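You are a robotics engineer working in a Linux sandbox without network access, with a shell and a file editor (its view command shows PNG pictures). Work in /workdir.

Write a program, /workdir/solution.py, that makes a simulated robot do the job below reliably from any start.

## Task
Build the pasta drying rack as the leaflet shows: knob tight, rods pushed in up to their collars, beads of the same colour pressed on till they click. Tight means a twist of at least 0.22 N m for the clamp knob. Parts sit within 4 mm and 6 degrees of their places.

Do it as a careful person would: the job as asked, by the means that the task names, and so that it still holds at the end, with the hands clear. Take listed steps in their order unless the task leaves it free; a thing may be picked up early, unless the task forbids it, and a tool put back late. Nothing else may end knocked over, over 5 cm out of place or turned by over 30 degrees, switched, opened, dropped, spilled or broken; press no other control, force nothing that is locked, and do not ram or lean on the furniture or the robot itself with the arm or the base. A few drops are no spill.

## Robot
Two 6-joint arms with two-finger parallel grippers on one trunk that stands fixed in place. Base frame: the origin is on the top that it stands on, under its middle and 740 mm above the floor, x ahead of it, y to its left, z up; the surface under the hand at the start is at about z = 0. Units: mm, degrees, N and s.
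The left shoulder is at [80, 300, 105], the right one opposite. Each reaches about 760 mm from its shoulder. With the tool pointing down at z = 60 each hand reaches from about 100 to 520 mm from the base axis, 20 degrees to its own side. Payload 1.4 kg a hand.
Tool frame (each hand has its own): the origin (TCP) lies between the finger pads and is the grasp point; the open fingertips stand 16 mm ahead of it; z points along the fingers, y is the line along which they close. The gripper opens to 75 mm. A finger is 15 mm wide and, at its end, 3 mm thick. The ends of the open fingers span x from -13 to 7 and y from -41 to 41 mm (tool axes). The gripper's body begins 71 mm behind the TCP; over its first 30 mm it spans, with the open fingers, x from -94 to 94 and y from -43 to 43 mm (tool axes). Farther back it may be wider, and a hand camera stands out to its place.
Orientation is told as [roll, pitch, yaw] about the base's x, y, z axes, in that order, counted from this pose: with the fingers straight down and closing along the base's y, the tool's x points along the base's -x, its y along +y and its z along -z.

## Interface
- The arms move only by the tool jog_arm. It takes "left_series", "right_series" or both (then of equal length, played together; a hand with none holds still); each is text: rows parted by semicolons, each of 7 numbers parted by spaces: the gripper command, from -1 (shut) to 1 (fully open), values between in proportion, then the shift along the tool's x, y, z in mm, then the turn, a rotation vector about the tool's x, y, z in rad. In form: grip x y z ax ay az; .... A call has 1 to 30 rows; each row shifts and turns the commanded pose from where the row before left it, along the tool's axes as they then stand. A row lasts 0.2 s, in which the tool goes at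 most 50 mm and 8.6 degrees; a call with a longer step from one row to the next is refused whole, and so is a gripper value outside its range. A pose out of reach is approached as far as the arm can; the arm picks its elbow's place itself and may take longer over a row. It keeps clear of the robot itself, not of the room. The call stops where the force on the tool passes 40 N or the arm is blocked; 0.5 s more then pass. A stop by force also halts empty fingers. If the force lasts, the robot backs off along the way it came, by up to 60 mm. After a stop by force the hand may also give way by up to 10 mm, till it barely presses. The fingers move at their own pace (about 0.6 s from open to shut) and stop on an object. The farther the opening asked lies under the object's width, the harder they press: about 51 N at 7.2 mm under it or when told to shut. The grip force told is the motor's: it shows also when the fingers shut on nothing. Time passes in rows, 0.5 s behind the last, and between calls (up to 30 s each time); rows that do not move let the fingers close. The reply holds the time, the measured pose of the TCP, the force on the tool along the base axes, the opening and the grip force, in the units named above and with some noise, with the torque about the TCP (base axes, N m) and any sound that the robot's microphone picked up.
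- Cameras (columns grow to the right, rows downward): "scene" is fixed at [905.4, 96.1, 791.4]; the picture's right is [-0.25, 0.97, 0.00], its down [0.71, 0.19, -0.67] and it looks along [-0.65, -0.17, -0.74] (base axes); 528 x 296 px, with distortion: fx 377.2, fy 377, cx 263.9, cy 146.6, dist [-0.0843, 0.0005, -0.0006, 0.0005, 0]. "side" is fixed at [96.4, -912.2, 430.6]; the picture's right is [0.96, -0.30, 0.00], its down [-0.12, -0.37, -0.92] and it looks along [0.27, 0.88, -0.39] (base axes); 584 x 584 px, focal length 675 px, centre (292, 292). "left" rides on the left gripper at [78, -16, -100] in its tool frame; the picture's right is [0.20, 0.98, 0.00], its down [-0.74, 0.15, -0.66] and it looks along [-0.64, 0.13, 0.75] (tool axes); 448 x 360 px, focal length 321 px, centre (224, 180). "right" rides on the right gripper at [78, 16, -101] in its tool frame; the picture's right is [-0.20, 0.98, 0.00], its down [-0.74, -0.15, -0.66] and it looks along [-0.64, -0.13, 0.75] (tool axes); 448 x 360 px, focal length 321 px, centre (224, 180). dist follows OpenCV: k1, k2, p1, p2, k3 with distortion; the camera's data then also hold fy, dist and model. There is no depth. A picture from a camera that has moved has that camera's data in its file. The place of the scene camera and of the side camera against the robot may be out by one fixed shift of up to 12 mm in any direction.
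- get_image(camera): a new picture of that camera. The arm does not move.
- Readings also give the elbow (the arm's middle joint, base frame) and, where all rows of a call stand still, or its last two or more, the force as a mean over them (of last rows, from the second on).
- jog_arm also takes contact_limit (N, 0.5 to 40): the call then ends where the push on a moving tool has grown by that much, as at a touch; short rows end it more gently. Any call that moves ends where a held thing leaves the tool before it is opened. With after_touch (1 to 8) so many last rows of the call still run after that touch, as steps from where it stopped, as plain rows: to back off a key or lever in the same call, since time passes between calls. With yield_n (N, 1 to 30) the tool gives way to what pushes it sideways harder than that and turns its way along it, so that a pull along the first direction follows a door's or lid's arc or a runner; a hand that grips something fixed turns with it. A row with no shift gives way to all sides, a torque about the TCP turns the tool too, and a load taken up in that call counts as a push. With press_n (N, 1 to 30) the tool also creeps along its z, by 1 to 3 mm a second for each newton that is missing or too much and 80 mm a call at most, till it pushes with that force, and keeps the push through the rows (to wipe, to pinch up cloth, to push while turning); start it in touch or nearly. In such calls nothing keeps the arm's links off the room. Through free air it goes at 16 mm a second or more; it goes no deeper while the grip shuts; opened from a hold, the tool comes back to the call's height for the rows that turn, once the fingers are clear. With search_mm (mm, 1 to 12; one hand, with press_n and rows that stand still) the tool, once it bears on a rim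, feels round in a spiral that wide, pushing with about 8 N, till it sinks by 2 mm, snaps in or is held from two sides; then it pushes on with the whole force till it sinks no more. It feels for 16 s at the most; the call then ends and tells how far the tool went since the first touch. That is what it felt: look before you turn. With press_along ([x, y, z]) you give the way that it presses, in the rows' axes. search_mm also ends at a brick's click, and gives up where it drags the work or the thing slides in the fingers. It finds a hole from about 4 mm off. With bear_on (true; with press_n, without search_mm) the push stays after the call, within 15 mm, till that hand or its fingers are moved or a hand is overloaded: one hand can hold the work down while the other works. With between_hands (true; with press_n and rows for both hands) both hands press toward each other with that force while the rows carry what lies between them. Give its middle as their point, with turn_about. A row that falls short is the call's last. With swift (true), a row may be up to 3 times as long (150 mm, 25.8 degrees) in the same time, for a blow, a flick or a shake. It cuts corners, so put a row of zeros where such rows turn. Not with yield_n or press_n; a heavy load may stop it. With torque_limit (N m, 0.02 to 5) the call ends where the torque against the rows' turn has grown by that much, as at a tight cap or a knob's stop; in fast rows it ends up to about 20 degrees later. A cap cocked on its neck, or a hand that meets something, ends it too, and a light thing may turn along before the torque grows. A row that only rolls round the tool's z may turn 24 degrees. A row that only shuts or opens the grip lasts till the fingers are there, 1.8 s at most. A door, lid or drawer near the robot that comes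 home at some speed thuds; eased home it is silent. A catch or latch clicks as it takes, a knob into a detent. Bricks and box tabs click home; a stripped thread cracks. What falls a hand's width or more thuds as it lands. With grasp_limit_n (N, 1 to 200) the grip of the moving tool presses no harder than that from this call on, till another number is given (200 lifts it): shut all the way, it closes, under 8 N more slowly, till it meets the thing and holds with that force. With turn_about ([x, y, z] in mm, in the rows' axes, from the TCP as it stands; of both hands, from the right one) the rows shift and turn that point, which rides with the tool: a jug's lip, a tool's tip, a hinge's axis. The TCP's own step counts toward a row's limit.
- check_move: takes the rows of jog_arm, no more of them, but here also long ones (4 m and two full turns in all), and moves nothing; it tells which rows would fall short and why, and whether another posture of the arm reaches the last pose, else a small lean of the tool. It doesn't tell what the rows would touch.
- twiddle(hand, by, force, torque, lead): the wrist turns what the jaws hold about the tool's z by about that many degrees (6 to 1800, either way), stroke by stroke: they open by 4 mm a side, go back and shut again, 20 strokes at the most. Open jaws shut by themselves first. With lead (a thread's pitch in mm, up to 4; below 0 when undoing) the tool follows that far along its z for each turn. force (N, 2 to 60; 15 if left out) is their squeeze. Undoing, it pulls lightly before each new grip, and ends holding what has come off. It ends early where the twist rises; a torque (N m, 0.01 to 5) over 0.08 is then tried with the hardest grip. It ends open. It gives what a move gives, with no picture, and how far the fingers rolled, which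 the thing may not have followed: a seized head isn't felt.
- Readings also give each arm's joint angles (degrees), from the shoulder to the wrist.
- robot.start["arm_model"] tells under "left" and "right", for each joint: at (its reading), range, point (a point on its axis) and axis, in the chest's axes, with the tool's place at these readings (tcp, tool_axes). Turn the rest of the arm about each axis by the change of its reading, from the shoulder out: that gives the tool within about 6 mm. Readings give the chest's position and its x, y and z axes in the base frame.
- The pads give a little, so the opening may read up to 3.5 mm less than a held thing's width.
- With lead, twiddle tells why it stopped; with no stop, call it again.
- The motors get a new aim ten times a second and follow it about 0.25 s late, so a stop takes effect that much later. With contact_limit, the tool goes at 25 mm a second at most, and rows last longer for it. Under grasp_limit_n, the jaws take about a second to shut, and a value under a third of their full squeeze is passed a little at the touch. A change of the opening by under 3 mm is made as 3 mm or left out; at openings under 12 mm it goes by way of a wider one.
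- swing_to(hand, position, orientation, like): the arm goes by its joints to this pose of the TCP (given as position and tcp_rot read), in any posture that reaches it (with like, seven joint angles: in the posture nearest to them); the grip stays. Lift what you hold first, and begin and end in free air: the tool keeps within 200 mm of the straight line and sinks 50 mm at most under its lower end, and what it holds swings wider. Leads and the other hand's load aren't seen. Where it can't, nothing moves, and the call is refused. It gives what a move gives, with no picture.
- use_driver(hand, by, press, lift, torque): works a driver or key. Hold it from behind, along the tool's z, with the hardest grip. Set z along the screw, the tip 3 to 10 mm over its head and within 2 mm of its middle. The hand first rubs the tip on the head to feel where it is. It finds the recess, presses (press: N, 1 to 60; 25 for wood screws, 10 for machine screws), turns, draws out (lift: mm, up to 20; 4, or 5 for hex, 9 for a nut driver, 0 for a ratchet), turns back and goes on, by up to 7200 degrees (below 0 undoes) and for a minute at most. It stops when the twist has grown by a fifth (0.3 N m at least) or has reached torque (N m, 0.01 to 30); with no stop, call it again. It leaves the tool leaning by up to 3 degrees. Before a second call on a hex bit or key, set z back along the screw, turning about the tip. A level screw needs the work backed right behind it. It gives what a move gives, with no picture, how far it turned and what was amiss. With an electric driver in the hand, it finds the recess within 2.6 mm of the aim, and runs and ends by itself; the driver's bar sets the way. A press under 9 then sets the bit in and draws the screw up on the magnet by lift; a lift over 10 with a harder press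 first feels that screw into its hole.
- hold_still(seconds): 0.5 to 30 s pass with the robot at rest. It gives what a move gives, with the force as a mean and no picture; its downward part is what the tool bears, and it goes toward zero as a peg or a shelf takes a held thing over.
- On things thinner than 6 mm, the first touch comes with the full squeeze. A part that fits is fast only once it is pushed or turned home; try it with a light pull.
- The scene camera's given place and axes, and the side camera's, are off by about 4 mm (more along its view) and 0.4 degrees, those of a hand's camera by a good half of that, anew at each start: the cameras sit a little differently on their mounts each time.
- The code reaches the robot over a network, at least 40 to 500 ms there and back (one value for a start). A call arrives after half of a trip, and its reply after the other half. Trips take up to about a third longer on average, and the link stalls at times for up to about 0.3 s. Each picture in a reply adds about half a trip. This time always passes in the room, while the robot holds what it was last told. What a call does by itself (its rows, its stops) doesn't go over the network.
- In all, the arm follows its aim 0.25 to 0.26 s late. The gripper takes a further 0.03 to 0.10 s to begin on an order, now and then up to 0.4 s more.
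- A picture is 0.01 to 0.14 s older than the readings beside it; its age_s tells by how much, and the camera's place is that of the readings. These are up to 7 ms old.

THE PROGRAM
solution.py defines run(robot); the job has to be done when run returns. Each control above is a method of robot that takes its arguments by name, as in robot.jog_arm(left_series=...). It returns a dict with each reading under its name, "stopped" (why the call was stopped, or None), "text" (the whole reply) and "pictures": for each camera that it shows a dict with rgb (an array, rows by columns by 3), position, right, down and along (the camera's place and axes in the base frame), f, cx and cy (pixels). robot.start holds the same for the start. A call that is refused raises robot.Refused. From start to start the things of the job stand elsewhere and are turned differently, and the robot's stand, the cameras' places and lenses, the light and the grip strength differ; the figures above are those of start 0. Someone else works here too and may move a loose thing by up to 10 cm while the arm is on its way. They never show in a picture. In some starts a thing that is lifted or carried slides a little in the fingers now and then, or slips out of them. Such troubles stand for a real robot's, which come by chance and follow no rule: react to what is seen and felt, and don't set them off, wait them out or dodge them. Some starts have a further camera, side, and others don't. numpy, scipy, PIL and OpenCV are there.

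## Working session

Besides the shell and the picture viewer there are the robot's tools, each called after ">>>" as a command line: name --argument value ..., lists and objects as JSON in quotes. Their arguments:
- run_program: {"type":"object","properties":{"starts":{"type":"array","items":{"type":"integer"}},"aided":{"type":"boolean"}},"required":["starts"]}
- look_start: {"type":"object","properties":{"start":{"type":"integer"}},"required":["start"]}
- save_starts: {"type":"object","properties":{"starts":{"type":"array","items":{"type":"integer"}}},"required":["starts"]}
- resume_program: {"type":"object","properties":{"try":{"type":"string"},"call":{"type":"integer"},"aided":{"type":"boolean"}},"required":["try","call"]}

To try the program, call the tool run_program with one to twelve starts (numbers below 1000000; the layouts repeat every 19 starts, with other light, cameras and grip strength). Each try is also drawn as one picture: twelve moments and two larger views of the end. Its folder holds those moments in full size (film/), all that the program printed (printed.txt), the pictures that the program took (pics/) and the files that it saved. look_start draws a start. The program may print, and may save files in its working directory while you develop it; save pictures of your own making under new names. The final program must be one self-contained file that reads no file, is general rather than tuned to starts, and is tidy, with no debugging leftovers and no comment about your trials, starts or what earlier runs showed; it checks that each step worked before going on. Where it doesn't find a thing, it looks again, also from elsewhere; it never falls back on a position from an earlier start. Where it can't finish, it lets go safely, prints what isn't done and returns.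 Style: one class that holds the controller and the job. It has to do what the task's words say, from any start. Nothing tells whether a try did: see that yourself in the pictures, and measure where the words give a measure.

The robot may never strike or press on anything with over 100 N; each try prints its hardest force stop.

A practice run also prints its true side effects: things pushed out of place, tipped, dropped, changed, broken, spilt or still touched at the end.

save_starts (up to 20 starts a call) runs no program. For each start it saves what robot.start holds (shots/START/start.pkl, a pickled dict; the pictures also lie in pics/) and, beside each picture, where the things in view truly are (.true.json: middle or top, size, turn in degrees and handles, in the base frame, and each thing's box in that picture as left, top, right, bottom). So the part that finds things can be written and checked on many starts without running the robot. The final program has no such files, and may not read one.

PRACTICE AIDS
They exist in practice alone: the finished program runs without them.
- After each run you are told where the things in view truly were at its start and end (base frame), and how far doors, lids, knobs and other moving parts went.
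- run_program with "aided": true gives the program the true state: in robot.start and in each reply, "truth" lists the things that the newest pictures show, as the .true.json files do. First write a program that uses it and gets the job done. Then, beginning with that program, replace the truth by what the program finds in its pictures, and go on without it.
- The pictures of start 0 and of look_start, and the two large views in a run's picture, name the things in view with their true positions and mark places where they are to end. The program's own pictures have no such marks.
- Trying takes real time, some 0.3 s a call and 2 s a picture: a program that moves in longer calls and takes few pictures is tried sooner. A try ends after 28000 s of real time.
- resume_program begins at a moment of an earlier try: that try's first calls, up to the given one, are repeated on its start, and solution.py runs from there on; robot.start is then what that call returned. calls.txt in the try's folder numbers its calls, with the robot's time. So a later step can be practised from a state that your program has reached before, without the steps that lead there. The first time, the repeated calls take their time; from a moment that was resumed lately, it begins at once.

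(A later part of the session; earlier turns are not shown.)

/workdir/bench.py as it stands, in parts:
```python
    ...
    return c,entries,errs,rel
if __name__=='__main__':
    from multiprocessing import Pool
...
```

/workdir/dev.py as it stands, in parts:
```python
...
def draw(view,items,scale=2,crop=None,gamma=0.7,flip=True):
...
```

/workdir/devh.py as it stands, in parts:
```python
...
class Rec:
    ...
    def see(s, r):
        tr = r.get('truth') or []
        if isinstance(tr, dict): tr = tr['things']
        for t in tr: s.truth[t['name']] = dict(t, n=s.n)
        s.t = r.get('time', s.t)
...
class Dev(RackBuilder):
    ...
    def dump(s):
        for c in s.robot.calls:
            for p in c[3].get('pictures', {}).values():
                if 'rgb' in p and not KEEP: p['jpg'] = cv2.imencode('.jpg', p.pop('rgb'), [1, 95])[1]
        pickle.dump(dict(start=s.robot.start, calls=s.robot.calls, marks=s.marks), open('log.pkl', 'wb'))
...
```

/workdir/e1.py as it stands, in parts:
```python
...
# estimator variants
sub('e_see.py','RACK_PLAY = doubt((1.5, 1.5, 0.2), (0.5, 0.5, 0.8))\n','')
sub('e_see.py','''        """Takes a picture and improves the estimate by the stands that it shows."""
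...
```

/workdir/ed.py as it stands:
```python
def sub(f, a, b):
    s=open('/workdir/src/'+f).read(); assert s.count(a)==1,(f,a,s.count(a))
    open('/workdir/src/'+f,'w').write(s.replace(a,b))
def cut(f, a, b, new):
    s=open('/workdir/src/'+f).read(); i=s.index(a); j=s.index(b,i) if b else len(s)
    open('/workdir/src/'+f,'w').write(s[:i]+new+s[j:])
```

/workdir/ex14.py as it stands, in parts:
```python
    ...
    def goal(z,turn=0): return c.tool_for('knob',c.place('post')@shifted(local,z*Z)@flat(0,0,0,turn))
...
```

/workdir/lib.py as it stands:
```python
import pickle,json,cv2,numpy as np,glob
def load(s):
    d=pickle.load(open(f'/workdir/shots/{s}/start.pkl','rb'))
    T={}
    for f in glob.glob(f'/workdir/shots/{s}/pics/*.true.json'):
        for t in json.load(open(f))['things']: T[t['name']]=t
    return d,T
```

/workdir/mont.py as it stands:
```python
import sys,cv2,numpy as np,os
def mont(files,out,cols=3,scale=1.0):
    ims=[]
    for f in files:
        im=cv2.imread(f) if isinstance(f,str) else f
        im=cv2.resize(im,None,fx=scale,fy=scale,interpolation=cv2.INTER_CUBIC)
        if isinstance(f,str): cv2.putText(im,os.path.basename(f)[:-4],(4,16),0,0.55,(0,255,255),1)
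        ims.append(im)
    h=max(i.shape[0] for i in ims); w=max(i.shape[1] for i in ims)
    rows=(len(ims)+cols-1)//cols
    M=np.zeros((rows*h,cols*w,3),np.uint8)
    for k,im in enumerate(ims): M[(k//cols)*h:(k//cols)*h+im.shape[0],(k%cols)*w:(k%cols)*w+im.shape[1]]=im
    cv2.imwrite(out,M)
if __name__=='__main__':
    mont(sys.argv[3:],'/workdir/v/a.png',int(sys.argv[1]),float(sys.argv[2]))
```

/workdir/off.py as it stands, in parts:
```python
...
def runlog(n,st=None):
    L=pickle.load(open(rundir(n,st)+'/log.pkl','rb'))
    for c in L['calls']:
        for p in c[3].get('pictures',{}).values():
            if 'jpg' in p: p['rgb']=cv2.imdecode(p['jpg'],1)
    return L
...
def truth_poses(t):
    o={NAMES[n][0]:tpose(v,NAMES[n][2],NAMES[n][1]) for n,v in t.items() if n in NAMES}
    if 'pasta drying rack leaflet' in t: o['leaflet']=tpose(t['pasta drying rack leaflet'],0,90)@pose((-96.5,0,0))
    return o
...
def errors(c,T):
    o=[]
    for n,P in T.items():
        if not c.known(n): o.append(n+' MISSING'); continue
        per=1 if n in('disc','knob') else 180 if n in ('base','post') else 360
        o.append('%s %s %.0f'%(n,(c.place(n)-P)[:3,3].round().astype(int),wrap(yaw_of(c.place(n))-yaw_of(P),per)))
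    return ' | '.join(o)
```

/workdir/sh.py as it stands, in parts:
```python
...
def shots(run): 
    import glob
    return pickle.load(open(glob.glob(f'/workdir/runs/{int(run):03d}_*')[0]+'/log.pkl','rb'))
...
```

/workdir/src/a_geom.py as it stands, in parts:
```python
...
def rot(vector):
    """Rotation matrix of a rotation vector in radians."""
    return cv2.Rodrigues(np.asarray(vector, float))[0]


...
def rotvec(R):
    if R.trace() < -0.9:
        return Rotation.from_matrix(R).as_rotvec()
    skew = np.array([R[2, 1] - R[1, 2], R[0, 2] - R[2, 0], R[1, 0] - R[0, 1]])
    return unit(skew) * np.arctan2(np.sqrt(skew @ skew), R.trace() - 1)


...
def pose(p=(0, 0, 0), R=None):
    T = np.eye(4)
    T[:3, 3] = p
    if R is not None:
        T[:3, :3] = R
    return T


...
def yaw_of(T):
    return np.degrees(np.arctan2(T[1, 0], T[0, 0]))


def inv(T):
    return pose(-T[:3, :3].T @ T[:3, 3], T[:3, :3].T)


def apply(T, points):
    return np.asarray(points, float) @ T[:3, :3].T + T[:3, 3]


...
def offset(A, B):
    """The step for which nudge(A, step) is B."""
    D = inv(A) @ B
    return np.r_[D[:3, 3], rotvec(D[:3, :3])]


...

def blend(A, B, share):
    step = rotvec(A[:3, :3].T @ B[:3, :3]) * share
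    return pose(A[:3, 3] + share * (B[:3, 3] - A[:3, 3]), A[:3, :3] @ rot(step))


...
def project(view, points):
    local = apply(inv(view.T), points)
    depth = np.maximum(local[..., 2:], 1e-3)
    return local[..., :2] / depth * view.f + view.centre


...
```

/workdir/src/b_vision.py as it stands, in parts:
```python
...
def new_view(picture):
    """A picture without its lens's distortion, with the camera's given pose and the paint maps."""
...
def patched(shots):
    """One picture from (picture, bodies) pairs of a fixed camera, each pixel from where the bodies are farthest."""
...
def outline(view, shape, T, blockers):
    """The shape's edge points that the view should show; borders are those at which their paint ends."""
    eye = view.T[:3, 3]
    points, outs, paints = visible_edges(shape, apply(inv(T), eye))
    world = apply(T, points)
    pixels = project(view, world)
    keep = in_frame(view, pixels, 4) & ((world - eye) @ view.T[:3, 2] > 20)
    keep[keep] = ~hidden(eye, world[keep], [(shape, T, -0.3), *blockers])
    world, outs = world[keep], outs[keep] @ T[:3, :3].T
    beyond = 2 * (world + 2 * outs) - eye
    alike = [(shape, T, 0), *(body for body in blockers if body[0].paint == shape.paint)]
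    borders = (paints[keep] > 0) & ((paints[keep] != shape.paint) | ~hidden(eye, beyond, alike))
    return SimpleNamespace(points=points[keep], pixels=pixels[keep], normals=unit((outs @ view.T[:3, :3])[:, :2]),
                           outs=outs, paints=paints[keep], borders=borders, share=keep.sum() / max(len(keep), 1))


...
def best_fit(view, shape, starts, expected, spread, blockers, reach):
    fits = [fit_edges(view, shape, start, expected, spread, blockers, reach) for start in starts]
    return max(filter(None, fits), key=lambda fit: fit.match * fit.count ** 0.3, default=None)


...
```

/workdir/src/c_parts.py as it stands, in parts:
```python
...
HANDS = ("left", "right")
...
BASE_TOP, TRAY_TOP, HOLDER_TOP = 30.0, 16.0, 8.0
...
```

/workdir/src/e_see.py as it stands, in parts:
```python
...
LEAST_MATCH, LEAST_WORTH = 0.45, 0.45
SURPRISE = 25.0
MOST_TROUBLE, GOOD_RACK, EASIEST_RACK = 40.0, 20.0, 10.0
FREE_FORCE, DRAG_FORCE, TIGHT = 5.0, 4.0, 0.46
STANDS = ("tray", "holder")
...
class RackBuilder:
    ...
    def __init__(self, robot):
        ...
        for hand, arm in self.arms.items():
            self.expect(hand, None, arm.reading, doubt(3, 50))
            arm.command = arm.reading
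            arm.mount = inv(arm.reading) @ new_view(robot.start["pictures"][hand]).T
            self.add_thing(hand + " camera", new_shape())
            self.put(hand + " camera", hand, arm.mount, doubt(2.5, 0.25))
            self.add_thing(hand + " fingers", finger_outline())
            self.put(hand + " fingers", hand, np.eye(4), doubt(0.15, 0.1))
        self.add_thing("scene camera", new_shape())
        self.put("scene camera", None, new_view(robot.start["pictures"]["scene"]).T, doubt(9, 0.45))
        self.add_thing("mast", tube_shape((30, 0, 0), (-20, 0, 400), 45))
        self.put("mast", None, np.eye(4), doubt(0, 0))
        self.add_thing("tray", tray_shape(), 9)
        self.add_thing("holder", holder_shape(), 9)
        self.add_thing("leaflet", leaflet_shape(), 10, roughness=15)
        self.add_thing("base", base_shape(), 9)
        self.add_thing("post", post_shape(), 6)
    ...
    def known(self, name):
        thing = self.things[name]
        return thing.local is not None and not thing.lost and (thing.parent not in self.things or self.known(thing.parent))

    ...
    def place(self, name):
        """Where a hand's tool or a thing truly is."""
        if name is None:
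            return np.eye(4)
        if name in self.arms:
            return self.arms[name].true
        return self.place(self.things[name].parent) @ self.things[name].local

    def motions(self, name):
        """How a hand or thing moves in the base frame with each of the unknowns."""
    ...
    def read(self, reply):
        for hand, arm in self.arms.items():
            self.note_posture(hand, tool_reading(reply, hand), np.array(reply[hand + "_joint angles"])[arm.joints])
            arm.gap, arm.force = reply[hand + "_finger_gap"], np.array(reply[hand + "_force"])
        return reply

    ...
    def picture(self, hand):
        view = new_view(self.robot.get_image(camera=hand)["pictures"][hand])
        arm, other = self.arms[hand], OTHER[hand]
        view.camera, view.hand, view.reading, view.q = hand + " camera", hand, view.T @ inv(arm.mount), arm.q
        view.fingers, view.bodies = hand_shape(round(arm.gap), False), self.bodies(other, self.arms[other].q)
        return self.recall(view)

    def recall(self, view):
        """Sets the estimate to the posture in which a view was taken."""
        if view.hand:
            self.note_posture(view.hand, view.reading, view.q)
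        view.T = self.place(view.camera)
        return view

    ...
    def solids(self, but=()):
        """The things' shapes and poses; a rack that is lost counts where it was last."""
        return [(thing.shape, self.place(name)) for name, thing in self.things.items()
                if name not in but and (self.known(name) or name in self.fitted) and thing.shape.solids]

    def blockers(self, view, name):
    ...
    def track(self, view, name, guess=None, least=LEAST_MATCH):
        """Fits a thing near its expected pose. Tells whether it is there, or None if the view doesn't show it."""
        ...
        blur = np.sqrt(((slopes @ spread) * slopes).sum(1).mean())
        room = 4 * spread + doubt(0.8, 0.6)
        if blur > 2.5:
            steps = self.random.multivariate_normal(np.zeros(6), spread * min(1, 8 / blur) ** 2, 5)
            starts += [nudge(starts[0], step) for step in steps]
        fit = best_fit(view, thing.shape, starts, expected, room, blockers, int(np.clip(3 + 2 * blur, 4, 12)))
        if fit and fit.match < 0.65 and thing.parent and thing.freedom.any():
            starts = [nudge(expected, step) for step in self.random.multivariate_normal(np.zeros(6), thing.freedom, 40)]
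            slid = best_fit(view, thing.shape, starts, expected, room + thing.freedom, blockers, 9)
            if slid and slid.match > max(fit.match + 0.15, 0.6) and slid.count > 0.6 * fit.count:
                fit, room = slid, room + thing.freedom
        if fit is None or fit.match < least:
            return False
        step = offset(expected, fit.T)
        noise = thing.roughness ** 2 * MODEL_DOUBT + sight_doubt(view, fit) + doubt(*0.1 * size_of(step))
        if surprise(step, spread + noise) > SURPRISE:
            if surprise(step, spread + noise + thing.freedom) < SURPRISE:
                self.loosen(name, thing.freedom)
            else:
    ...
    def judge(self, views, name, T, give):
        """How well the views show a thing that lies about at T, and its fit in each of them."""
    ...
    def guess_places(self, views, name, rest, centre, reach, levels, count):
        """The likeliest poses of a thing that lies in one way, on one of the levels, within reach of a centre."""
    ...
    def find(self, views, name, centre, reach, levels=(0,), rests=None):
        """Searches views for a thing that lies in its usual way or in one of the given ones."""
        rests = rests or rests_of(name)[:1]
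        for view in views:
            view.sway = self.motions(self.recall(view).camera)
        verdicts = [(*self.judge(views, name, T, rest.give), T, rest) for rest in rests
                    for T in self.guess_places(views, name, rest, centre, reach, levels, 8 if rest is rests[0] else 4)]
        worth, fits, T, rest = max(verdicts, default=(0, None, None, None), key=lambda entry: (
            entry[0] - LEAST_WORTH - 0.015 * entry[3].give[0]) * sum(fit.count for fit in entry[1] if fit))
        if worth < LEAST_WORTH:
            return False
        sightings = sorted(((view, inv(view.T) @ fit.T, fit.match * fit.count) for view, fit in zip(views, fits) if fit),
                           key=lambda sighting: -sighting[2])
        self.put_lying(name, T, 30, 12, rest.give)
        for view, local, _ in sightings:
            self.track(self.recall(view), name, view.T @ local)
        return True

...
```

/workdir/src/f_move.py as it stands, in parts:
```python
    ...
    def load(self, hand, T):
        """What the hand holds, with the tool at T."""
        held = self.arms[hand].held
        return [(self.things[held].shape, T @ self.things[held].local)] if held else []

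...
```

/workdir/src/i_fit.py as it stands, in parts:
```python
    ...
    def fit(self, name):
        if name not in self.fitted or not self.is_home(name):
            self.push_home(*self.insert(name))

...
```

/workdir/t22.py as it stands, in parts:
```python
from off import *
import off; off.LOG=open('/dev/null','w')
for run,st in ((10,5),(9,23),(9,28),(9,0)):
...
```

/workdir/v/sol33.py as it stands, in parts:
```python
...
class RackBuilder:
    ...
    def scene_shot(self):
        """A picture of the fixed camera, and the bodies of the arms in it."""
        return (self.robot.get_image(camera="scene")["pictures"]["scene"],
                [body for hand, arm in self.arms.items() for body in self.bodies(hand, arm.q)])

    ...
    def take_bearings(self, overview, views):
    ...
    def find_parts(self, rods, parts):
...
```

```bash
cd /workdir && for d in runs/*; do if [ -f $d/log.txt ] && grep -q "STEP survey" $d/log.txt; then echo $d $(sed -n '/STEP survey/,/END survey/p' $d/log.txt | grep -c PIC) $(sed -n '/STEP survey/,/END survey/p' $d/log.txt | grep "find.*False" | awk '{print $2}' | tr '\n' ' '); fi; done; sed -n 140,334p src/a_geom.py
```

```text
runs/030_start5 12
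runs/031_start20 12 post
runs/031_start29 12
runs/031_start38 12
runs/031_start47 12 knob
runs/033_start24 12
runs/033_start28 12 knob
runs/033_start33 12 post
runs/033_start41 12
runs/035_start21 12 post post
runs/035_start25 12
runs/035_start26 12
runs/035_start30 12
runs/035_start35 12 post post
runs/035_start39 12 post post
runs/035_start57 12 post post
runs/035_start60 12


# ---------------------------------------------------------------- shapes

def new_shape(paint="any", guard=0.0):
    """Convex solids (as planes) with a cloud of their surface points, sharp edges and round surfaces.

    Two shapes that both have a guard must stay that much farther apart."""
    return SimpleNamespace(solids=[], cloud=np.zeros((0, 3)), centre=np.zeros(3), radius=0.0, guard=guard,
                           paint=PAINTS.index(paint), edges=np.zeros((0, 18)), rounds=np.zeros((0, 10)))


def add_solid(shape, corners, spacing=5.0):
    hull = ConvexHull(corners)
    shape.solids.append(np.unique(hull.equations.round(4), axis=0))
    points = [hull.points[hull.vertices]]
    for face, corner in product(range(len(hull.simplices)), range(3)):
        if hull.equations[face, :3] @ hull.equations[hull.neighbors[face, corner], :3] < 0.9999:
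            a, b = hull.points[np.delete(hull.simplices[face], corner)]
            points.append(np.linspace(a, b, int(np.linalg.norm(b - a) / spacing) + 2))
    points = np.vstack(points)
    shape.cloud = np.vstack([shape.cloud, points[np.unique(points // (0.7 * spacing), axis=0, return_index=True)[1]]])
    shape.low, shape.high = shape.cloud.min(0), shape.cloud.max(0)
    shape.centre, shape.radius = (shape.low + shape.high) / 2, np.linalg.norm(shape.high - shape.low) / 2


def add_edge_points(shape, paint, *columns, soft=False, bevel=0.0):
    """Columns: point, tangent, the normals of the two faces, the side on which the paint lies.

    A soft edge shows only where it is the silhouette. bevel is the radius to which the edge is rounded."""
    rows = np.hstack(np.broadcast_arrays(*columns))
    shape.edges = np.vstack([shape.edges, np.c_[rows, np.tile((PAINTS.index(paint), soft, bevel), (len(rows), 1))]])


def add_edge(shape, paint, a, b, face_a, face_b, inward, bevel=0.0):
    a, b = np.asarray(a, float), np.asarray(b, float)
    length = np.linalg.norm(b - a)
    end = min(1.5 / length, 0.2)
    points = a + np.linspace(end, 1 - end, int(np.clip(length / 2, 3, 36)))[:, None] * (b - a)
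    add_edge_points(shape, paint, points, unit(b - a), face_a, face_b, inward, bevel=bevel)


def add_outline(shape, paint, corners, normal, inside=True):
    """A mark or a hole on a flat face; the paint lies inside or outside of it."""
    corners = np.asarray(corners, float)
    for a, b in zip(corners, np.roll(corners, -1, axis=0)):
        across = unit(np.cross(normal, b - a))
        across *= np.sign(across @ (corners.mean(0) - a)) * (1 if inside else -1)
        add_edge(shape, paint, a, b, normal, normal, across)


def add_box(shape, paint, low, high, bevel=0.0, bottom=True):
    ends = np.array([low, high], float)
    add_solid(shape, grid(*ends.T))
    for k in range(3):
        i, j = (k + 1) % 3, (k + 2) % 3
        for si, sj in ((0, 0), (0, 1), (1, 0), (1, 1)):
            a, b = ends.copy()
            a[i] = b[i] = ends[si, i]
            a[j] = b[j] = ends[sj, j]
            faces = np.eye(3)[i] * (2 * si - 1), np.eye(3)[j] * (2 * sj - 1)
            if bottom or max(a[2], b[2]) > ends[0, 2]:
                add_edge(shape, paint, a, b, *faces, -faces[0] - faces[1], bevel)


def ring(axis, count):
    u = unit(np.cross(axis, X if abs(axis[0]) < 0.9 else Y))
    turn = np.linspace(0, 2 * np.pi, count, endpoint=False)[:, None]
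    return np.cos(turn) * u + np.sin(turn) * np.cross(axis, u)


def add_circle(shape, paint, centre, axis, radius, inside=True):
    """A round mark or hole on a flat face whose normal is the axis."""
    out = ring(axis, int(np.clip(4 * radius, 14, 48)))
    add_edge_points(shape, paint, centre + radius * out, np.cross(axis, out), axis, axis, -out if inside else out)


def add_lathe(shape, paint, axis, profile, rims=(), soft=()):
    """A convex turned body from (place on the axis, radius) pairs; rims lists its sharp corners, soft its round ones."""
    profile = np.asarray(profile, float)
    add_solid(shape, np.vstack([z * axis + r * ring(axis, 12) for z, r in profile]))
    steps = np.diff(profile, axis=0)
    normals = np.vstack([(0, -1), unit(np.c_[steps[:, 0], -steps[:, 1]]), (0, 1)])
    for start, step, normal in zip(profile, steps, normals[1:]):
        count = int(np.clip(np.hypot(*step) / 1.5, 1, 40))
        for z, r in start + (np.arange(count)[:, None] + 0.5) / count * step:
            shape.rounds = np.vstack([shape.rounds, np.r_[z * axis, axis, r, normal, PAINTS.index(paint)]])
    for i in (*rims, *soft):
        z, r = profile[i]
        out = ring(axis, int(np.clip(4 * r, 14, 60)))
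        faces = [nr * out + nz * axis for nr, nz in normals[i:i + 2]]
        add_edge_points(shape, paint, z * axis + r * out, np.cross(axis, out), *faces, -faces[0] - faces[1],
                        soft=i in soft)


def grid(xs, ys, zs):
    return np.stack(np.meshgrid(xs, ys, zs, indexing="ij"), -1).reshape(-1, 3).astype(float)


def rectangle(half_x, half_y, z):
    return grid([-half_x, half_x], [-half_y, half_y], z)[[0, 1, 3, 2]]


def visible_edges(shape, eye):
    """Points on the edges that face the eye, the directions out of their paint, and the paints."""
    E = shape.edges
    sight = unit(eye - E[:, :3])
    across = np.cross(E[:, 3:6], sight)
    across *= -np.sign((across * E[:, 12:15]).sum(1, keepdims=True) + 1e-9)
    marks = (E[:, 6:9] == E[:, 9:12]).all(1)
    facing = np.array([(sight * E[:, 6:9]).sum(1), (sight * E[:, 9:12]).sum(1)])
    keep = np.where(E[:, 16], facing.prod(0) < 0, facing.max(0) > np.where(marks, 0.3, 0.1))
    keep &= np.linalg.norm(across, axis=1) > 0.15
    corner = E[:, 6:9] + E[:, 9:12]
    points = E[:, :3] + E[:, 17:] * (unit(np.where(facing.prod(0)[:, None] < 0, across, corner)) - corner)
    rows = [np.c_[points[keep], unit(across[keep]), E[keep, 15]]]
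    S = shape.rounds
    sight, axis = eye - S[:, :3], S[:, 3:6]
    height = (sight * axis).sum(1)
    side = sight - height[:, None] * axis
    cosine = (S[:, 6] - S[:, 8] * height / S[:, 7]) / np.maximum(np.linalg.norm(side, axis=1), 1e-6)
    keep = np.abs(cosine) < 0.97
    S, axis, side, cosine = S[keep], axis[keep], unit(side[keep]), cosine[keep, None]
    for sign in (1, -1):
        out = cosine * side + sign * np.sqrt(1 - cosine ** 2) * np.cross(axis, side)
        rows.append(np.c_[S[:, :3] + S[:, 6:7] * out, S[:, 7:8] * out + S[:, 8:9] * axis, S[:, 9]])
    rows = np.vstack(rows)
    return rows[:, :3], rows[:, 3:6], rows[:, 6].astype(int)


def hidden(eye, points, blockers):
    """Which points lie behind one of the blockers, given as (shape, pose, margin)."""
    result = np.zeros(len(points), bool)
    for shape, T, margin in blockers:
        start, rays = apply(inv(T), eye), (points - eye) @ T[:3, :3]
        share = np.clip(rays @ (shape.centre - start) / (rays * rays).sum(1), 0, 1)[:, None]
        if not (np.linalg.norm(start + share * rays - shape.centre, axis=1) < shape.radius + 2).any():
            continue
        for planes in shape.solids:
            height = planes[:, :3] @ start + planes[:, 3] - margin
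            slope = rays @ planes[:, :3].T
            slope[np.abs(slope) < 1e-9] = 1e-9
            cross = -height / slope
            enter = np.maximum(np.where(slope < 0, cross, 0).max(1), 0)
            leave = np.minimum(np.where(slope > 0, cross, 1).min(1), 1)
            result |= enter < leave
    return result


def gap_between(first, second, limit):
    """About how far two bodies, given as (shape, pose), are apart, as far as that is under the limit."""
    centres = [apply(T, shape.centre) for shape, T in (first, second)]
    if np.linalg.norm(centres[0] - centres[1]) > first[0].radius + second[0].radius + limit:
        return limit
    for (shape, T), (other, U) in ((first, second), (second, first)):
        points = apply(inv(T) @ U, other.cloud)
        points = points[((points > shape.low - max(limit, 0)) & (points < shape.high + max(limit, 0))).all(1)]
        if len(points):
            limit = min(limit, *((points @ planes[:, :3].T + planes[:, 3]).max(1).min() for planes in shape.solids))
    return limit


# ---------------------------------------------------------------- pictures

def project(view, points):
    local = apply(inv(view.T), points)
    depth = np.maximum(local[..., 2:], 1e-3)
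    return local[..., :2] / depth * view.f + view.centre


def in_frame(view, pixels, border=2):
    height, width = view.rgb.shape[:2]
    return ((pixels >= border) & (pixels <= (width - 1 - border, height - 1 - border))).all(-1)


def ray(view, pixel):
    pixel = np.asarray(pixel, float)
    local = np.concatenate([(pixel - view.centre) / view.f, np.ones(pixel.shape[:-1] + (1,))], axis=-1)
    return unit(local @ view.T[:3, :3].T)


def on_level(view, pixel, z):
    """Where the sight line of a pixel meets the level z."""
    sight = ray(view, pixel)
    return view.T[:3, 3] + sight * (z - view.T[2, 3]) / np.minimum(sight[..., 2:], -1e-3)


def sample(image, pixels):
    """Interpolated values of an image at an array of pixel places."""
    places = np.clip(pixels, -9, 9999).astype(np.float32).reshape(-1, 1, 2)
    parts = [cv2.remap(image, places[i:i + 30000], None, cv2.INTER_LINEAR, borderMode=cv2.BORDER_REPLICATE)
             for i in range(0, len(places), 30000)]
    values = np.concatenate(parts) if parts else np.zeros(0, np.float32)
    return values.reshape(pixels.shape[:-1] + image.shape[2:])
```

```bash
cd /workdir && mkdir -p sb && cat > sbench.py <<'E'
# survey bench: python3 sbench.py make | run [names]
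from off import *
import off
def make():
    for d in sorted(glob.glob('runs/*')):
        if not os.path.exists(d+'/log.txt'): continue
        t=open(d+'/log.txt').read()
        if 'STEP survey' not in t or os.path.exists('sb/%s.pkl'%d[5:]): continue
        m=re.search(r'CHECKPOINT fit_post (\d+)',t)
        if not m: continue
        L=pickle.load(open(d+'/log.pkl','rb')); L['calls']=L['calls'][:int(m[1])]; L.pop('marks')
        pickle.dump(L,open('sb/%s.pkl'%d[5:],'wb'))
class Stub:
    Refused=RuntimeError
    def __init__(s,start): s.start=start
    def get_image(s,**k): return s.next
def load_survey(f):
    L=pickle.load(open(f,'rb')); st=Stub(L['start']); c=Dev(Rec(st)); shots=[]; V={h:[] for h in HANDS}
    for n,k,kw,r in L['calls']:
        for p in r.get('pictures',{}).values():
            if 'jpg' in p: p['rgb']=cv2.imdecode(p['jpg'],1)
        if k=='jog_arm':
            c.read(r); c.robot.see(r)
        else:
            st.next=r
            if kw['camera']=='scene': shots.append(c.scene_shot())
            else: V[kw['camera']].append(c.picture(kw['camera']))
    ov=new_view(patched(shots)); ov.camera,ov.hand,ov.bodies='scene camera',None,[]
    return c,ov,{h:V[h][:3] for h in HANDS},V['right'][3:6],V['left'][3:6],truth_poses(c.robot.truth)
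if __name__=='__main__':
    if sys.argv[1]=='make': make(); sys.exit()
    globals()['LOG']=off.LOG=open('/dev/null','w')
    for f in sorted(glob.glob('sb/*.pkl')):
        if sys.argv[2:] and not any(a in f for a in sys.argv[2:]): continue
        c,ov,views,rods,parts,T=load_survey(f); t=time.process_time()
        c.take_bearings(ov,views); k=c.known('post'); c.find_parts(rods,parts)
        print(f[3:-4],k,'%.0fs'%(time.process_time()-t),errors(c,T),flush=True)
E
python3 sbench.py make; ls -la sb | head -30; python3 - <<'E'
from sbench import *
import off
off.LOG=open('/dev/null','w')
for f in sorted(glob.glob('sb/*.pkl')):
    c,ov,views,rods,parts,T=load_survey(f)
    if 'tray' in T and 'post' in T: P=inv(T['tray'])@T['post']; print(f,P[:3,3].round(),round(yaw_of(P)), T['tray'][:3,3].round(), round(yaw_of(T['tray'])))
    else: print(f,list(T))
E
```

```text
total 55704
drwxr-xr-x  2 agent agent    4096 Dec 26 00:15 .
drwxr-xr-x 13 agent agent    4096 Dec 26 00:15 ..
-rw-r--r--  1 agent agent 3318983 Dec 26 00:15 030_start5.pkl
-rw-r--r--  1 agent agent 3267058 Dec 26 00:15 031_start20.pkl
-rw-r--r--  1 agent agent 3296422 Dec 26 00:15 031_start29.pkl
-rw-r--r--  1 agent agent 3244387 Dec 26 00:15 031_start38.pkl
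-rw-r--r--  1 agent agent 3332156 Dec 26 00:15 031_start47.pkl
-rw-r--r--  1 agent agent 3449142 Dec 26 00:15 033_start24.pkl
-rw-r--r--  1 agent agent 3300010 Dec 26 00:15 033_start28.pkl
-rw-r--r--  1 agent agent 3377286 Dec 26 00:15 033_start33.pkl
-rw-r--r--  1 agent agent 3336331 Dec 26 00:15 033_start41.pkl
-rw-r--r--  1 agent agent 3361539 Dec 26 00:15 035_start21.pkl
-rw-r--r--  1 agent agent 3375701 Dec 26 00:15 035_start25.pkl
-rw-r--r--  1 agent agent 3411358 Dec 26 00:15 035_start26.pkl
-rw-r--r--  1 agent agent 3349156 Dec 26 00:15 035_start30.pkl
-rw-r--r--  1 agent agent 3453930 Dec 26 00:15 035_start35.pkl
-rw-r--r--  1 agent agent 3311978 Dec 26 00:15 035_start39.pkl
-rw-r--r--  1 agent agent 3402784 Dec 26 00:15 035_start57.pkl
-rw-r--r--  1 agent agent 3411562 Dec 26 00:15 035_start60.pkl
sb/030_start5.pkl [81. 84.  4.] 0 [332. 192.   0.] 0
sb/031_start20.pkl [80. 84.  4.] 0 [379. 163.   0.] 0
sb/031_start29.pkl [80. 86.  4.] 0 [332. 245.   0.] 3
sb/031_start38.pkl [80. 85.  4.] 0 [395. 195.   0.] 0
sb/031_start47.pkl [81. 84.  4.] 0 [331. 198.   0.] -2
sb/033_start24.pkl [81. 84.  4.] 0 [332. 192.   0.] 0
sb/033_start28.pkl [81. 84.  4.] 0 [331. 198.   0.] -2
sb/033_start33.pkl [81. 85.  4.] 0 [372. 151.   0.] -6
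sb/033_start41.pkl [80. 85.  4.] 0 [245. 245.   0.] 0
sb/035_start21.pkl [81. 84.  4.] 0 [324. 161.   0.] -1
sb/035_start25.pkl [79. 86.  4.] 0 [379. 240.   0.] 4
sb/035_start26.pkl [79. 85.  4.] 0 [382. 244.   0.] 1
sb/035_start30.pkl [81. 85.  4.] -1 [371. 147.   0.] 0
sb/035_start35.pkl [80. 85.  4.] 0 [276. 146.   0.] -5
sb/035_start39.pkl [80. 84.  4.] 0 [379. 163.   0.] 0
sb/035_start57.pkl [80. 85.  4.] 0 [395. 195.   0.] 0
sb/035_start60.pkl [80. 85.  4.] 0 [245. 245.   0.] 0
```

```bash
cd /workdir && cat > t40.py <<'E'
from sbench import *
import off
off.LOG=open('/dev/null','w')
ims=[]
for a in ('035_start21','035_start35','035_start39','035_start57'):
    c,ov,views,rods,parts,T=load_survey('sb/%s.pkl'%a)
    c.take_bearings(ov,views)
    for v in views['left'][1:]+parts:
        c.recall(v); P=c.place('tray')@inv(T['tray'])@T['post']
        e=outline(v,c.things['post'].shape,P,[])
        ims.append(draw(v,[(e.pixels,(255,0,0))],0.8,None,.7,True))
mont(ims,'v/a.png',5)
E
python3 t40.py
```

```text
(no output)
```

View /workdir/v/a.png

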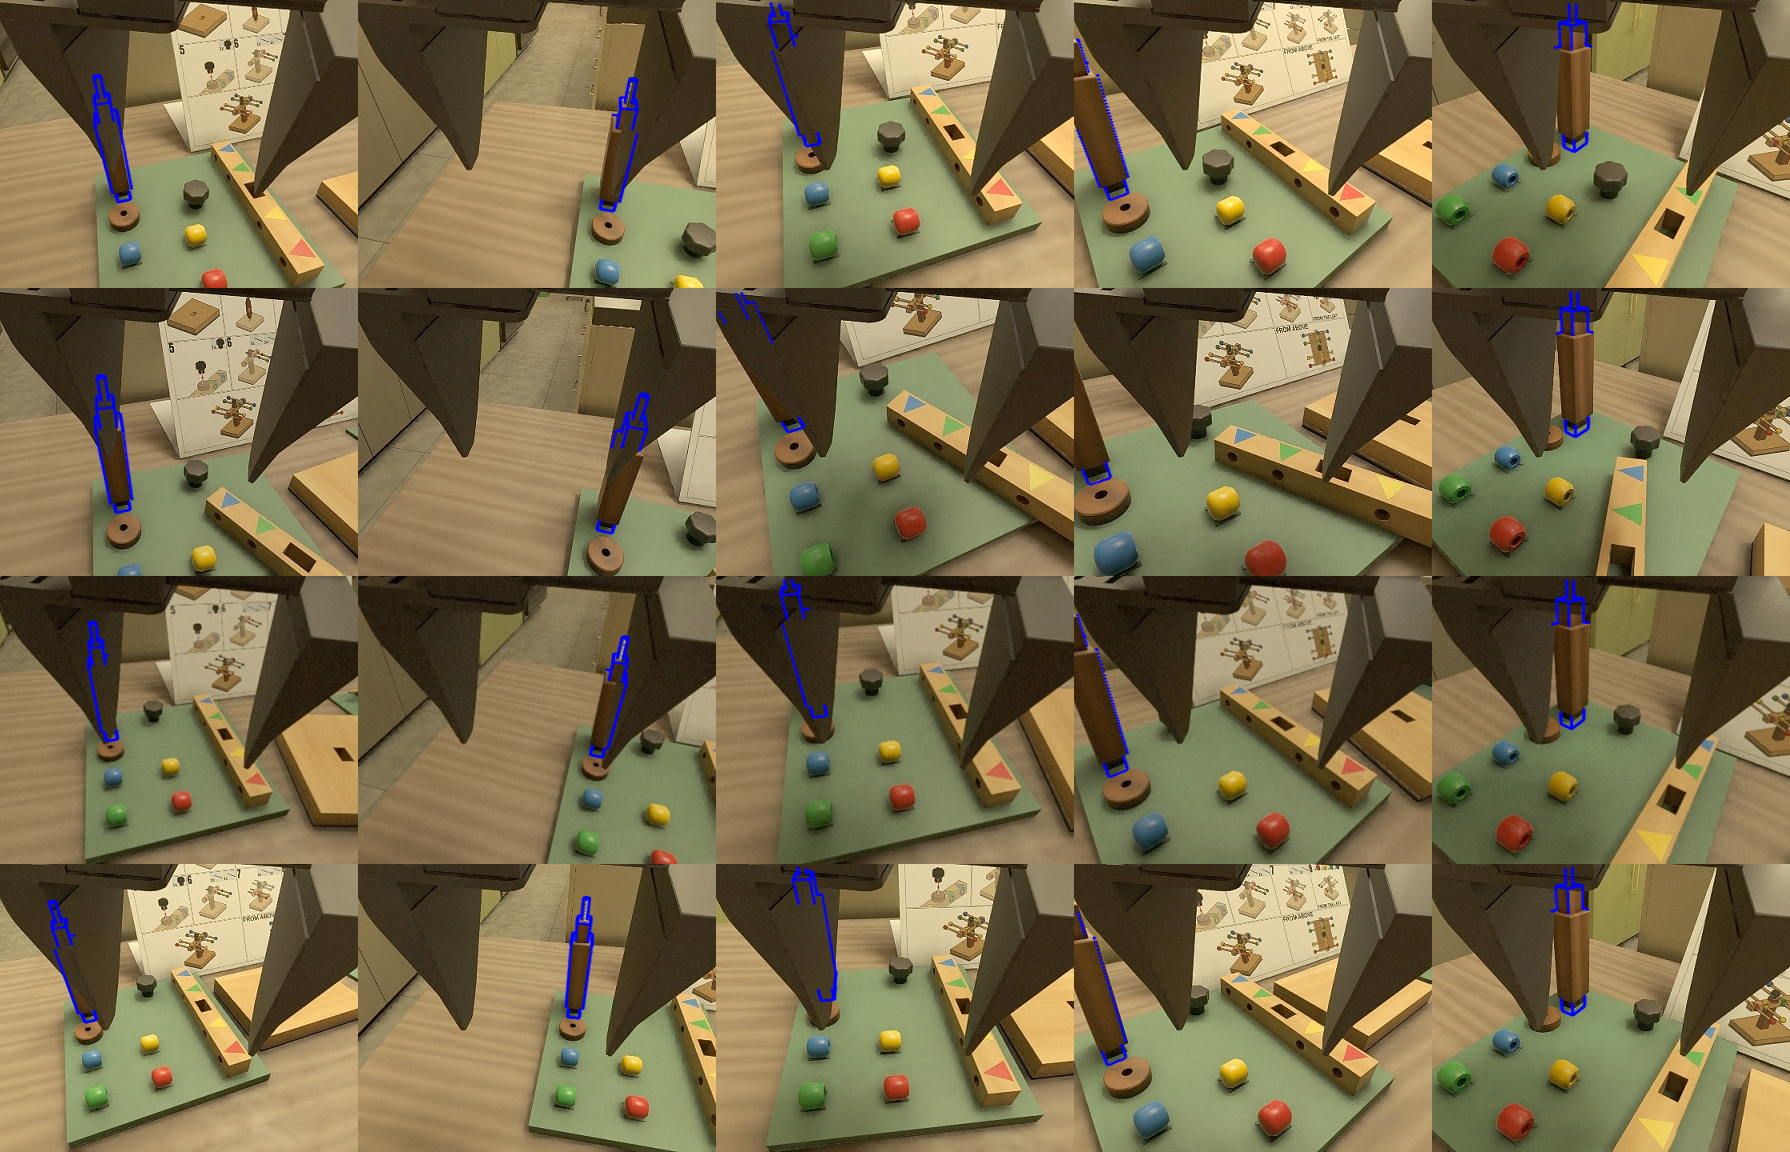

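```bash
cd /workdir && python3 - <<'E'
from ed import *
sub('e_see.py','''        """The things' shapes and poses; a rack that is lost counts where it was last."""
        return [(thing.shape, self.place(name)) for name, thing in self.things.items()
                if name not in but and (self.known(name) or name in self.fitted) and thing.shape.solids]
''','''        """The things' shapes and poses. A lost one still counts if it stood on another."""
        return [(thing.shape, self.place(name)) for name, thing in self.things.items()
                if name not in but and (self.known(name) or thing.parent) and thing.shape.solids]
''')
cut('e_see.py','''        verdicts = [(*self.judge(views, name, T, rest.give)''','''        sightings = sorted''','''        guesses = [(T, rest) for rest in rests
                   for T in self.guess_places(views, name, rest, centre, reach, levels, 8 if rest is rests[0] else 4)]
        for _ in range(3):
            verdicts = sorted(((*self.judge(views, name, T, rest.give), rest) for T, rest in guesses), key=lambda entry: (
                LEAST_WORTH + 0.015 * entry[2].give[0] - entry[0]) * sum(fit.count for fit in entry[1] if fit))
            guesses = [(max(filter(None, fits), key=lambda fit: fit.match * fit.count).T, rest)
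                       for worth, fits, rest in verdicts[:3] if worth]
        if not guesses or verdicts[0][0] < LEAST_WORTH:
            return False
        (T, rest), fits = guesses[0], verdicts[0][1]
''')
E
sed -n '/def find(self/,/def behold/p' src/e_see.py
```

```text
    def find(self, views, name, centre, reach, levels=(0,), rests=None):
        """Searches views for a thing that lies in its usual way or in one of the given ones."""
        rests = rests or rests_of(name)[:1]
        for view in views:
            view.sway = self.motions(self.recall(view).camera)
        guesses = [(T, rest) for rest in rests
                   for T in self.guess_places(views, name, rest, centre, reach, levels, 8 if rest is rests[0] else 4)]
        for _ in range(3):
            verdicts = sorted(((*self.judge(views, name, T, rest.give), rest) for T, rest in guesses), key=lambda entry: (
                LEAST_WORTH + 0.015 * entry[2].give[0] - entry[0]) * sum(fit.count for fit in entry[1] if fit))
            guesses = [(max(filter(None, fits), key=lambda fit: fit.match * fit.count).T, rest)
                       for worth, fits, rest in verdicts[:3] if worth]
        if not guesses or verdicts[0][0] < LEAST_WORTH:
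            return False
        (T, rest), fits = guesses[0], verdicts[0][1]
        sightings = sorted(((view, inv(view.T) @ fit.T, fit.match * fit.count) for view, fit in zip(views, fits) if fit),
                           key=lambda sighting: -sighting[2])
        self.put_lying(name, T, 30, 12, rest.give)
        for view, local, _ in sightings:
            self.track(self.recall(view), name, view.T @ local)
        return True

    def behold(self, hand):
```

```bash
cd /workdir && python3 - <<'E'
from ed import *
cut('e_see.py','''        guesses = [(T, rest) for rest in rests''','''        sightings = sorted''','''        verdicts, guesses = [], [(T, rest) for rest in rests for T in
                                 self.guess_places(views, name, rest, centre, reach, levels, 8 if rest is rests[0] else 4)]
        for _ in range(ROUNDS):
            verdicts += [(*self.judge(views, name, T, rest.give), T, rest) for T, rest in guesses]
            verdicts.sort(key=lambda entry: (LEAST_WORTH + 0.015 * entry[3].give[0] - entry[0])
                          * sum(fit.count for fit in entry[1] if fit))
            guesses = [(slid(T, max(filter(None, fits), key=lambda fit: fit.match * fit.count).T), rest)
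                       for worth, fits, T, rest in verdicts[:3] if worth]
        if not verdicts or verdicts[0][0] < LEAST_WORTH:
            return False
        _, fits, T, rest = verdicts[0]
''')
sub('e_see.py','SURPRISE = 25.0\n','SURPRISE = 25.0\nROUNDS = 2\n')
sub('a_geom.py','''def blend(A, B, share):''','''def slid(T, goal):
    """T slid and turned on its level till it is nearest to the goal."""
    return pose((*goal[:2, 3], T[2, 3]), rot(rotvec(goal[:3, :3] @ T[:3, :3].T) * Z) @ T[:3, :3])


def blend(A, B, share):''')
sub('e_see.py','''            slid = best_fit(view, thing.shape, starts, expected, room + thing.freedom, blockers, 9)
            if slid and slid.match > max(fit.match + 0.15, 0.6) and slid.count > 0.6 * fit.count:
                fit, room = slid, room + thing.freedom''','''            moved = best_fit(view, thing.shape, starts, expected, room + thing.freedom, blockers, 9)
            if moved and moved.match > max(fit.match + 0.15, 0.6) and moved.count > 0.6 * fit.count:
                fit, room = moved, room + thing.freedom''')
E
cat > t41.py <<'E'
from sbench import *
import off,copy
off.LOG=open('/dev/null','w')
for f in sorted(glob.glob('sb/*.pkl'))[int(sys.argv[1])::2]:
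    c,ov,views,rods,parts,T=load_survey(f)
    off.ROUNDS=1
    c.take_bearings(ov,views)
    for v in parts: c.track(c.recall(v),'tray')
    o=[]
    for V,hint in ((views['left'],0),([ov]+views['left'],0),([ov]+views['left'],1),(parts,0),(parts,1)):
        s=''
        for R in (1,2,3):
            off.ROUNDS=R; d=copy.deepcopy({k:v for k,v in c.__dict__.items() if k!='robot'}); e=Dev.__new__(Dev); e.__dict__.update(d); e.robot=c.robot
            e.things['post'].local=None
            r=e.find(V,'post',apply(e.place('tray'),(80*hint,85*hint,0)),6 if hint else 130,[TRAY_TOP])
            err=np.linalg.norm((inv(e.place('tray'))@e.place('post'))[:2,3]-(80,85)) if r else -1
            s+='%.2f%s '%(max(e.worths)[0] if e.worths else 0,'(%.0f)'%err if r else '( )')
        o.append(s)
    print(f[7:-4].ljust(8),'| '.join(o),flush=True)
E
(python3 t41.py 0 > /tmp/a0 & python3 t41.py 1 > /tmp/a1; wait); cat /tmp/a0 /tmp/a1
```

```text
start5   0.43( ) 0.43( ) 0.43( ) | 0.37( ) 0.38( ) 0.38( ) | 0.72(1) 0.72(1) 0.73(1) | 0.18( ) 0.18( ) 0.18( ) | 0.47(4) 0.47(4) 0.48(26) 
start29  0.57(2) 0.61(2) 0.66(2) | 0.60(2) 0.60(2) 0.60(2) | 0.80(2) 0.80(2) 0.80(2) | 0.40( ) 0.40( ) 0.40( ) | 0.34( ) 0.34( ) 0.45( ) 
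start47  0.63(3) 0.72(3) 0.80(3) | 0.49(2) 0.73(1) 0.79(2) | 0.81(2) 0.81(2) 0.81(2) | 0.38( ) 0.38( ) 0.39( ) | 0.48(42) 0.48(42) 0.48(42) 
start28  0.63(5) 0.66(4) 0.68(4) | 0.52(5) 0.55(4) 0.58(4) | 0.60(5) 0.60(4) 0.61(5) | 0.36( ) 0.38( ) 0.38( ) | 0.51(6) 0.51(6) 0.51(6) 
start41  0.43( ) 0.51(5) 0.51(3) | 0.56(2) 0.60(2) 0.60(2) | 0.75(1) 0.75(1) 0.75(1) | 0.39( ) 0.42( ) 0.42( ) | 0.36( ) 0.36( ) 0.36( ) 
start25  0.79(2) 0.79(2) 0.81(2) | 0.79(1) 0.79(1) 0.79(1) | 0.79(1) 0.79(1) 0.79(1) | 0.40( ) 0.40( ) 0.40( ) | 0.37( ) 0.57(1) 0.57(1) 
start30  0.36( ) 0.36( ) 0.36( ) | 0.59(6) 0.64(5) 0.64(5) | 0.58(7) 0.63(5) 0.63(3) | 0.44( ) 0.44( ) 0.53(5) | 0.41( ) 0.57(4) 0.57(4) 
start39  0.29( ) 0.29( ) 0.29( ) | 0.61(7) 0.61(6) 0.62(7) | 0.65(11) 0.65(11) 0.65(11) | 0.28( ) 0.28( ) 0.28( ) | 0.41( ) 0.41( ) 0.41( ) 
start60  0.51(2) 0.73(1) 0.73(1) | 0.61(1) 0.61(1) 0.61(1) | 0.67(1) 0.78(1) 0.78(1) | 0.27( ) 0.27( ) 0.27( ) | 0.48(6) 0.49(2) 0.49(2) 
start20  0.31( ) 0.31( ) 0.31( ) | 0.67(6) 0.67(6) 0.67(6) | 0.65(10) 0.65(10) 0.65(10) | 0.39( ) 0.39( ) 0.39( ) | 0.40( ) 0.53(4) 0.53(4) 
start38  0.60(11) 0.62(10) 0.62(10) | 0.59(3) 0.59(3) 0.59(3) | 0.66(2) 0.66(2) 0.66(2) | 0.45( ) 0.45( ) 0.45( ) | 0.43( ) 0.43( ) 0.43( ) 
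start24  0.33( ) 0.34( ) 0.35( ) | 0.42( ) 0.49(2) 0.65(2) | 0.79(2) 0.79(2) 0.79(2) | 0.46(4) 0.48(4) 0.48(4) | 0.49(11) 0.49(4) 0.50(4) 
start33  0.32( ) 0.32( ) 0.32( ) | 0.53(0) 0.59(0) 0.60(9) | 0.68(91) 0.68(91) 0.68(91) | 0.48(2) 0.48(2) 0.48(6) | 0.45(2) 0.45(2) 0.46(1) 
start21  0.36( ) 0.55(0) 0.61(1) | 0.60(1) 0.67(1) 0.67(1) | 0.67(0) 0.67(0) 0.67(0) | 0.37( ) 0.37( ) 0.37( ) | 0.57(2) 0.57(2) 0.57(2) 
start26  0.76(1) 0.82(1) 0.82(1) | 0.74(1) 0.79(1) 0.79(1) | 0.79(1) 0.79(1) 0.79(1) | 0.42( ) 0.42( ) 0.42( ) | 0.56(1) 0.57(1) 0.61(1) 
start35  0.60(8) 0.61(7) 0.62(7) | 0.54(11) 0.55(11) 0.56(11) | 0.68(8) 0.69(1) 0.69(1) | 0.48(6) 0.48(8) 0.48(9) | 0.68(5) 0.68(5) 0.68(5) 
start57  0.36( ) 0.37( ) 0.37( ) | 0.59(2) 0.59(2) 0.59(2) | 0.71(4) 0.71(4) 0.71(4) | 0.41( ) 0.41( ) 0.42( ) | 0.50(1) 0.50(1) 0.50(1) 
```

```bash
cd /workdir && cat > t42.py <<'E'
from sbench import *
import off,copy
off.LOG=open('/dev/null','w'); ims=[]
for a in ('031_start29','033_start41','035_start39','033_start33'):
    c,ov,views,rods,parts,T=load_survey('sb/%s.pkl'%a)
    off.ROUNDS=1
    c.take_bearings(ov,views)
    for v in parts: c.track(c.recall(v),'tray')
    V=[ov]+views['left'][1:]+parts
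    for v in V: v.sway=c.motions(c.recall(v).camera)
    P=c.place('tray')@pose((80,85,4)); c.worths=[]
    w,fits=c.judge(V,'post',P,(.3,.1))
    print(a,round(w,2),[(round(f.match,2),f.count,round(f.edges.share,2),offset(P,f.T)[:2].round()) if f else None for f in fits])
    for v,f in zip(V,fits):
        it=[(f.edges.pixels[f.support>.25],(255,0,0)),(f.edges.pixels[f.support<=.25],(0,0,255))] if f else []
        m=project(v,apply(P,(0,0,90))); m=np.clip(m,(75,110),(v.rgb.shape[1]-75,v.rgb.shape[0]-110)).astype(int)
        ims.append(draw(v,it,2,(m[0]-75,m[1]-110,m[0]+75,m[1]+110),.55,v.hand is not None))
mont(ims,'v/a.png',6)
E
python3 t42.py; grep -n "def draw" -A16 dev.py
```

```text
031_start29 0.81 [(np.float64(0.76), 175, np.float64(0.42), array([-2., -1.])), (np.float64(0.79), 67, np.float64(0.16), array([-1.,  3.])), (np.float64(0.84), 153, np.float64(0.46), array([-1.,  1.])), None, (np.float64(0.85), 45, np.float64(0.14), array([-0., -0.])), (np.float64(0.87), 40, np.float64(0.1), array([-0.,  0.]))]
033_start41 0.76 [(np.float64(0.7), 128, np.float64(0.3), array([-0., -1.])), (np.float64(0.81), 79, np.float64(0.19), array([0., 1.])), (np.float64(0.76), 182, np.float64(0.44), array([-0.,  2.])), (np.float64(0.86), 28, np.float64(0.07), array([-0., -0.])), None, (np.float64(0.75), 11, np.float64(0.03), array([-0.,  1.]))]
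035_start39 0.68 [(np.float64(0.71), 137, np.float64(0.33), array([8., 1.])), None, (np.float64(0.71), 36, np.float64(0.11), array([-2.,  1.])), None, (np.float64(0.84), 45, np.float64(0.14), array([-1.,  0.])), (np.float64(0.66), 11, np.float64(0.03), array([0., 0.]))]
033_start33 0.7 [(np.float64(0.65), 155, np.float64(0.37), array([ 3., -3.])), (np.float64(0.84), 20, np.float64(0.06), array([-0.,  1.])), (np.float64(0.75), 51, np.float64(0.15), array([-2.,  1.])), None, (np.float64(0.83), 67, np.float64(0.21), array([ 3., -0.])), (np.float64(0.75), 12, np.float64(0.03), array([-0., -0.]))]
12:def draw(view,items,scale=2,crop=None,gamma=0.7,flip=True):
13-    im=(255*(view.rgb[:,:,::-1]/255.)**gamma).astype(np.uint8)
14-    im=cv2.resize(im,None,fx=scale,fy=scale,interpolation=cv2.INTER_CUBIC)
15-    for it in items:
16-        if isinstance(it[0],np.ndarray): px,col=it
17-        else:
18-            sh,T,col=it
19-            P,M,_=visible_edges(sh,apply(inv(T),view.T[:3,3])); P=apply(T,P)
20-            P=P[~hidden(view.T[:3,3],P,[(sh,T,-0.3)])]; px=project(view,P)
21-        for u in px:
22-            if np.abs(u).max()<2000: cv2.circle(im,tuple(((u+.5)*scale*16-8).astype(int)),12,col,-1,cv2.LINE_AA,4)
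23-    if crop is not None:
24-        x,y,w,h=[int(c*scale) for c in crop]; x=int(np.clip(x-w//2,0,im.shape[1]-w)); y=int(np.clip(y-h//2,0,im.shape[0]-h)); im=im[y:y+h,x:x+w]
25-    return np.ascontiguousarray(im[::-1,::-1] if flip else im)
```

View /workdir/v/a.png

```text
read_image /workdir/v/a.png failed: ret.returncode=1, ret.stderr=b'convert: the picture is 5640x2880 pixels; each side may be at most 4096\n'
```

```bash
cd /workdir && python3 - <<'E'
from ed import *
sub('b_vision.py','[(shape, T, -0.3), *blockers]','[(shape, T, -0.55), *blockers]')
s=open('t42.py').read().replace("(m[0]-75,m[1]-110,m[0]+75,m[1]+110)","(m[0],m[1],150,220)").replace("round(f.match,2),f.count,round(f.edges.share,2),offset(P,f.T)[:2].round()","float(round(f.match,2)),f.count,offset(P,f.T)[:2].round()")
open('t42.py','w').write(s)
E
python3 t42.py
```

```text
031_start29 0.82 [(0.77, 307, array([-3., -3.])), (0.83, 157, array([-0.,  3.])), (0.83, 247, array([-1.,  1.])), None, (0.84, 87, array([-0., -1.])), (0.9, 114, array([1., 1.]))]
033_start41 0.79 [(0.72, 306, array([0., 0.])), (0.83, 162, array([-0.,  1.])), (0.78, 304, array([-0.,  2.])), (0.9, 100, array([1., 1.])), (0.77, 73, array([-1.,  3.])), (0.89, 116, array([0., 1.]))]
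035_start39 0.75 [(0.66, 229, array([7., 4.])), None, (0.73, 104, array([-2.,  1.])), None, (0.79, 88, array([-2.,  1.])), (0.9, 119, array([2., 1.]))]
033_start33 0.75 [(0.67, 306, array([ 3., -4.])), (0.8, 28, array([0., 1.])), (0.76, 122, array([-1.,  1.])), None, (0.8, 83, array([ 1., -0.])), (0.91, 127, array([1., 1.]))]
```

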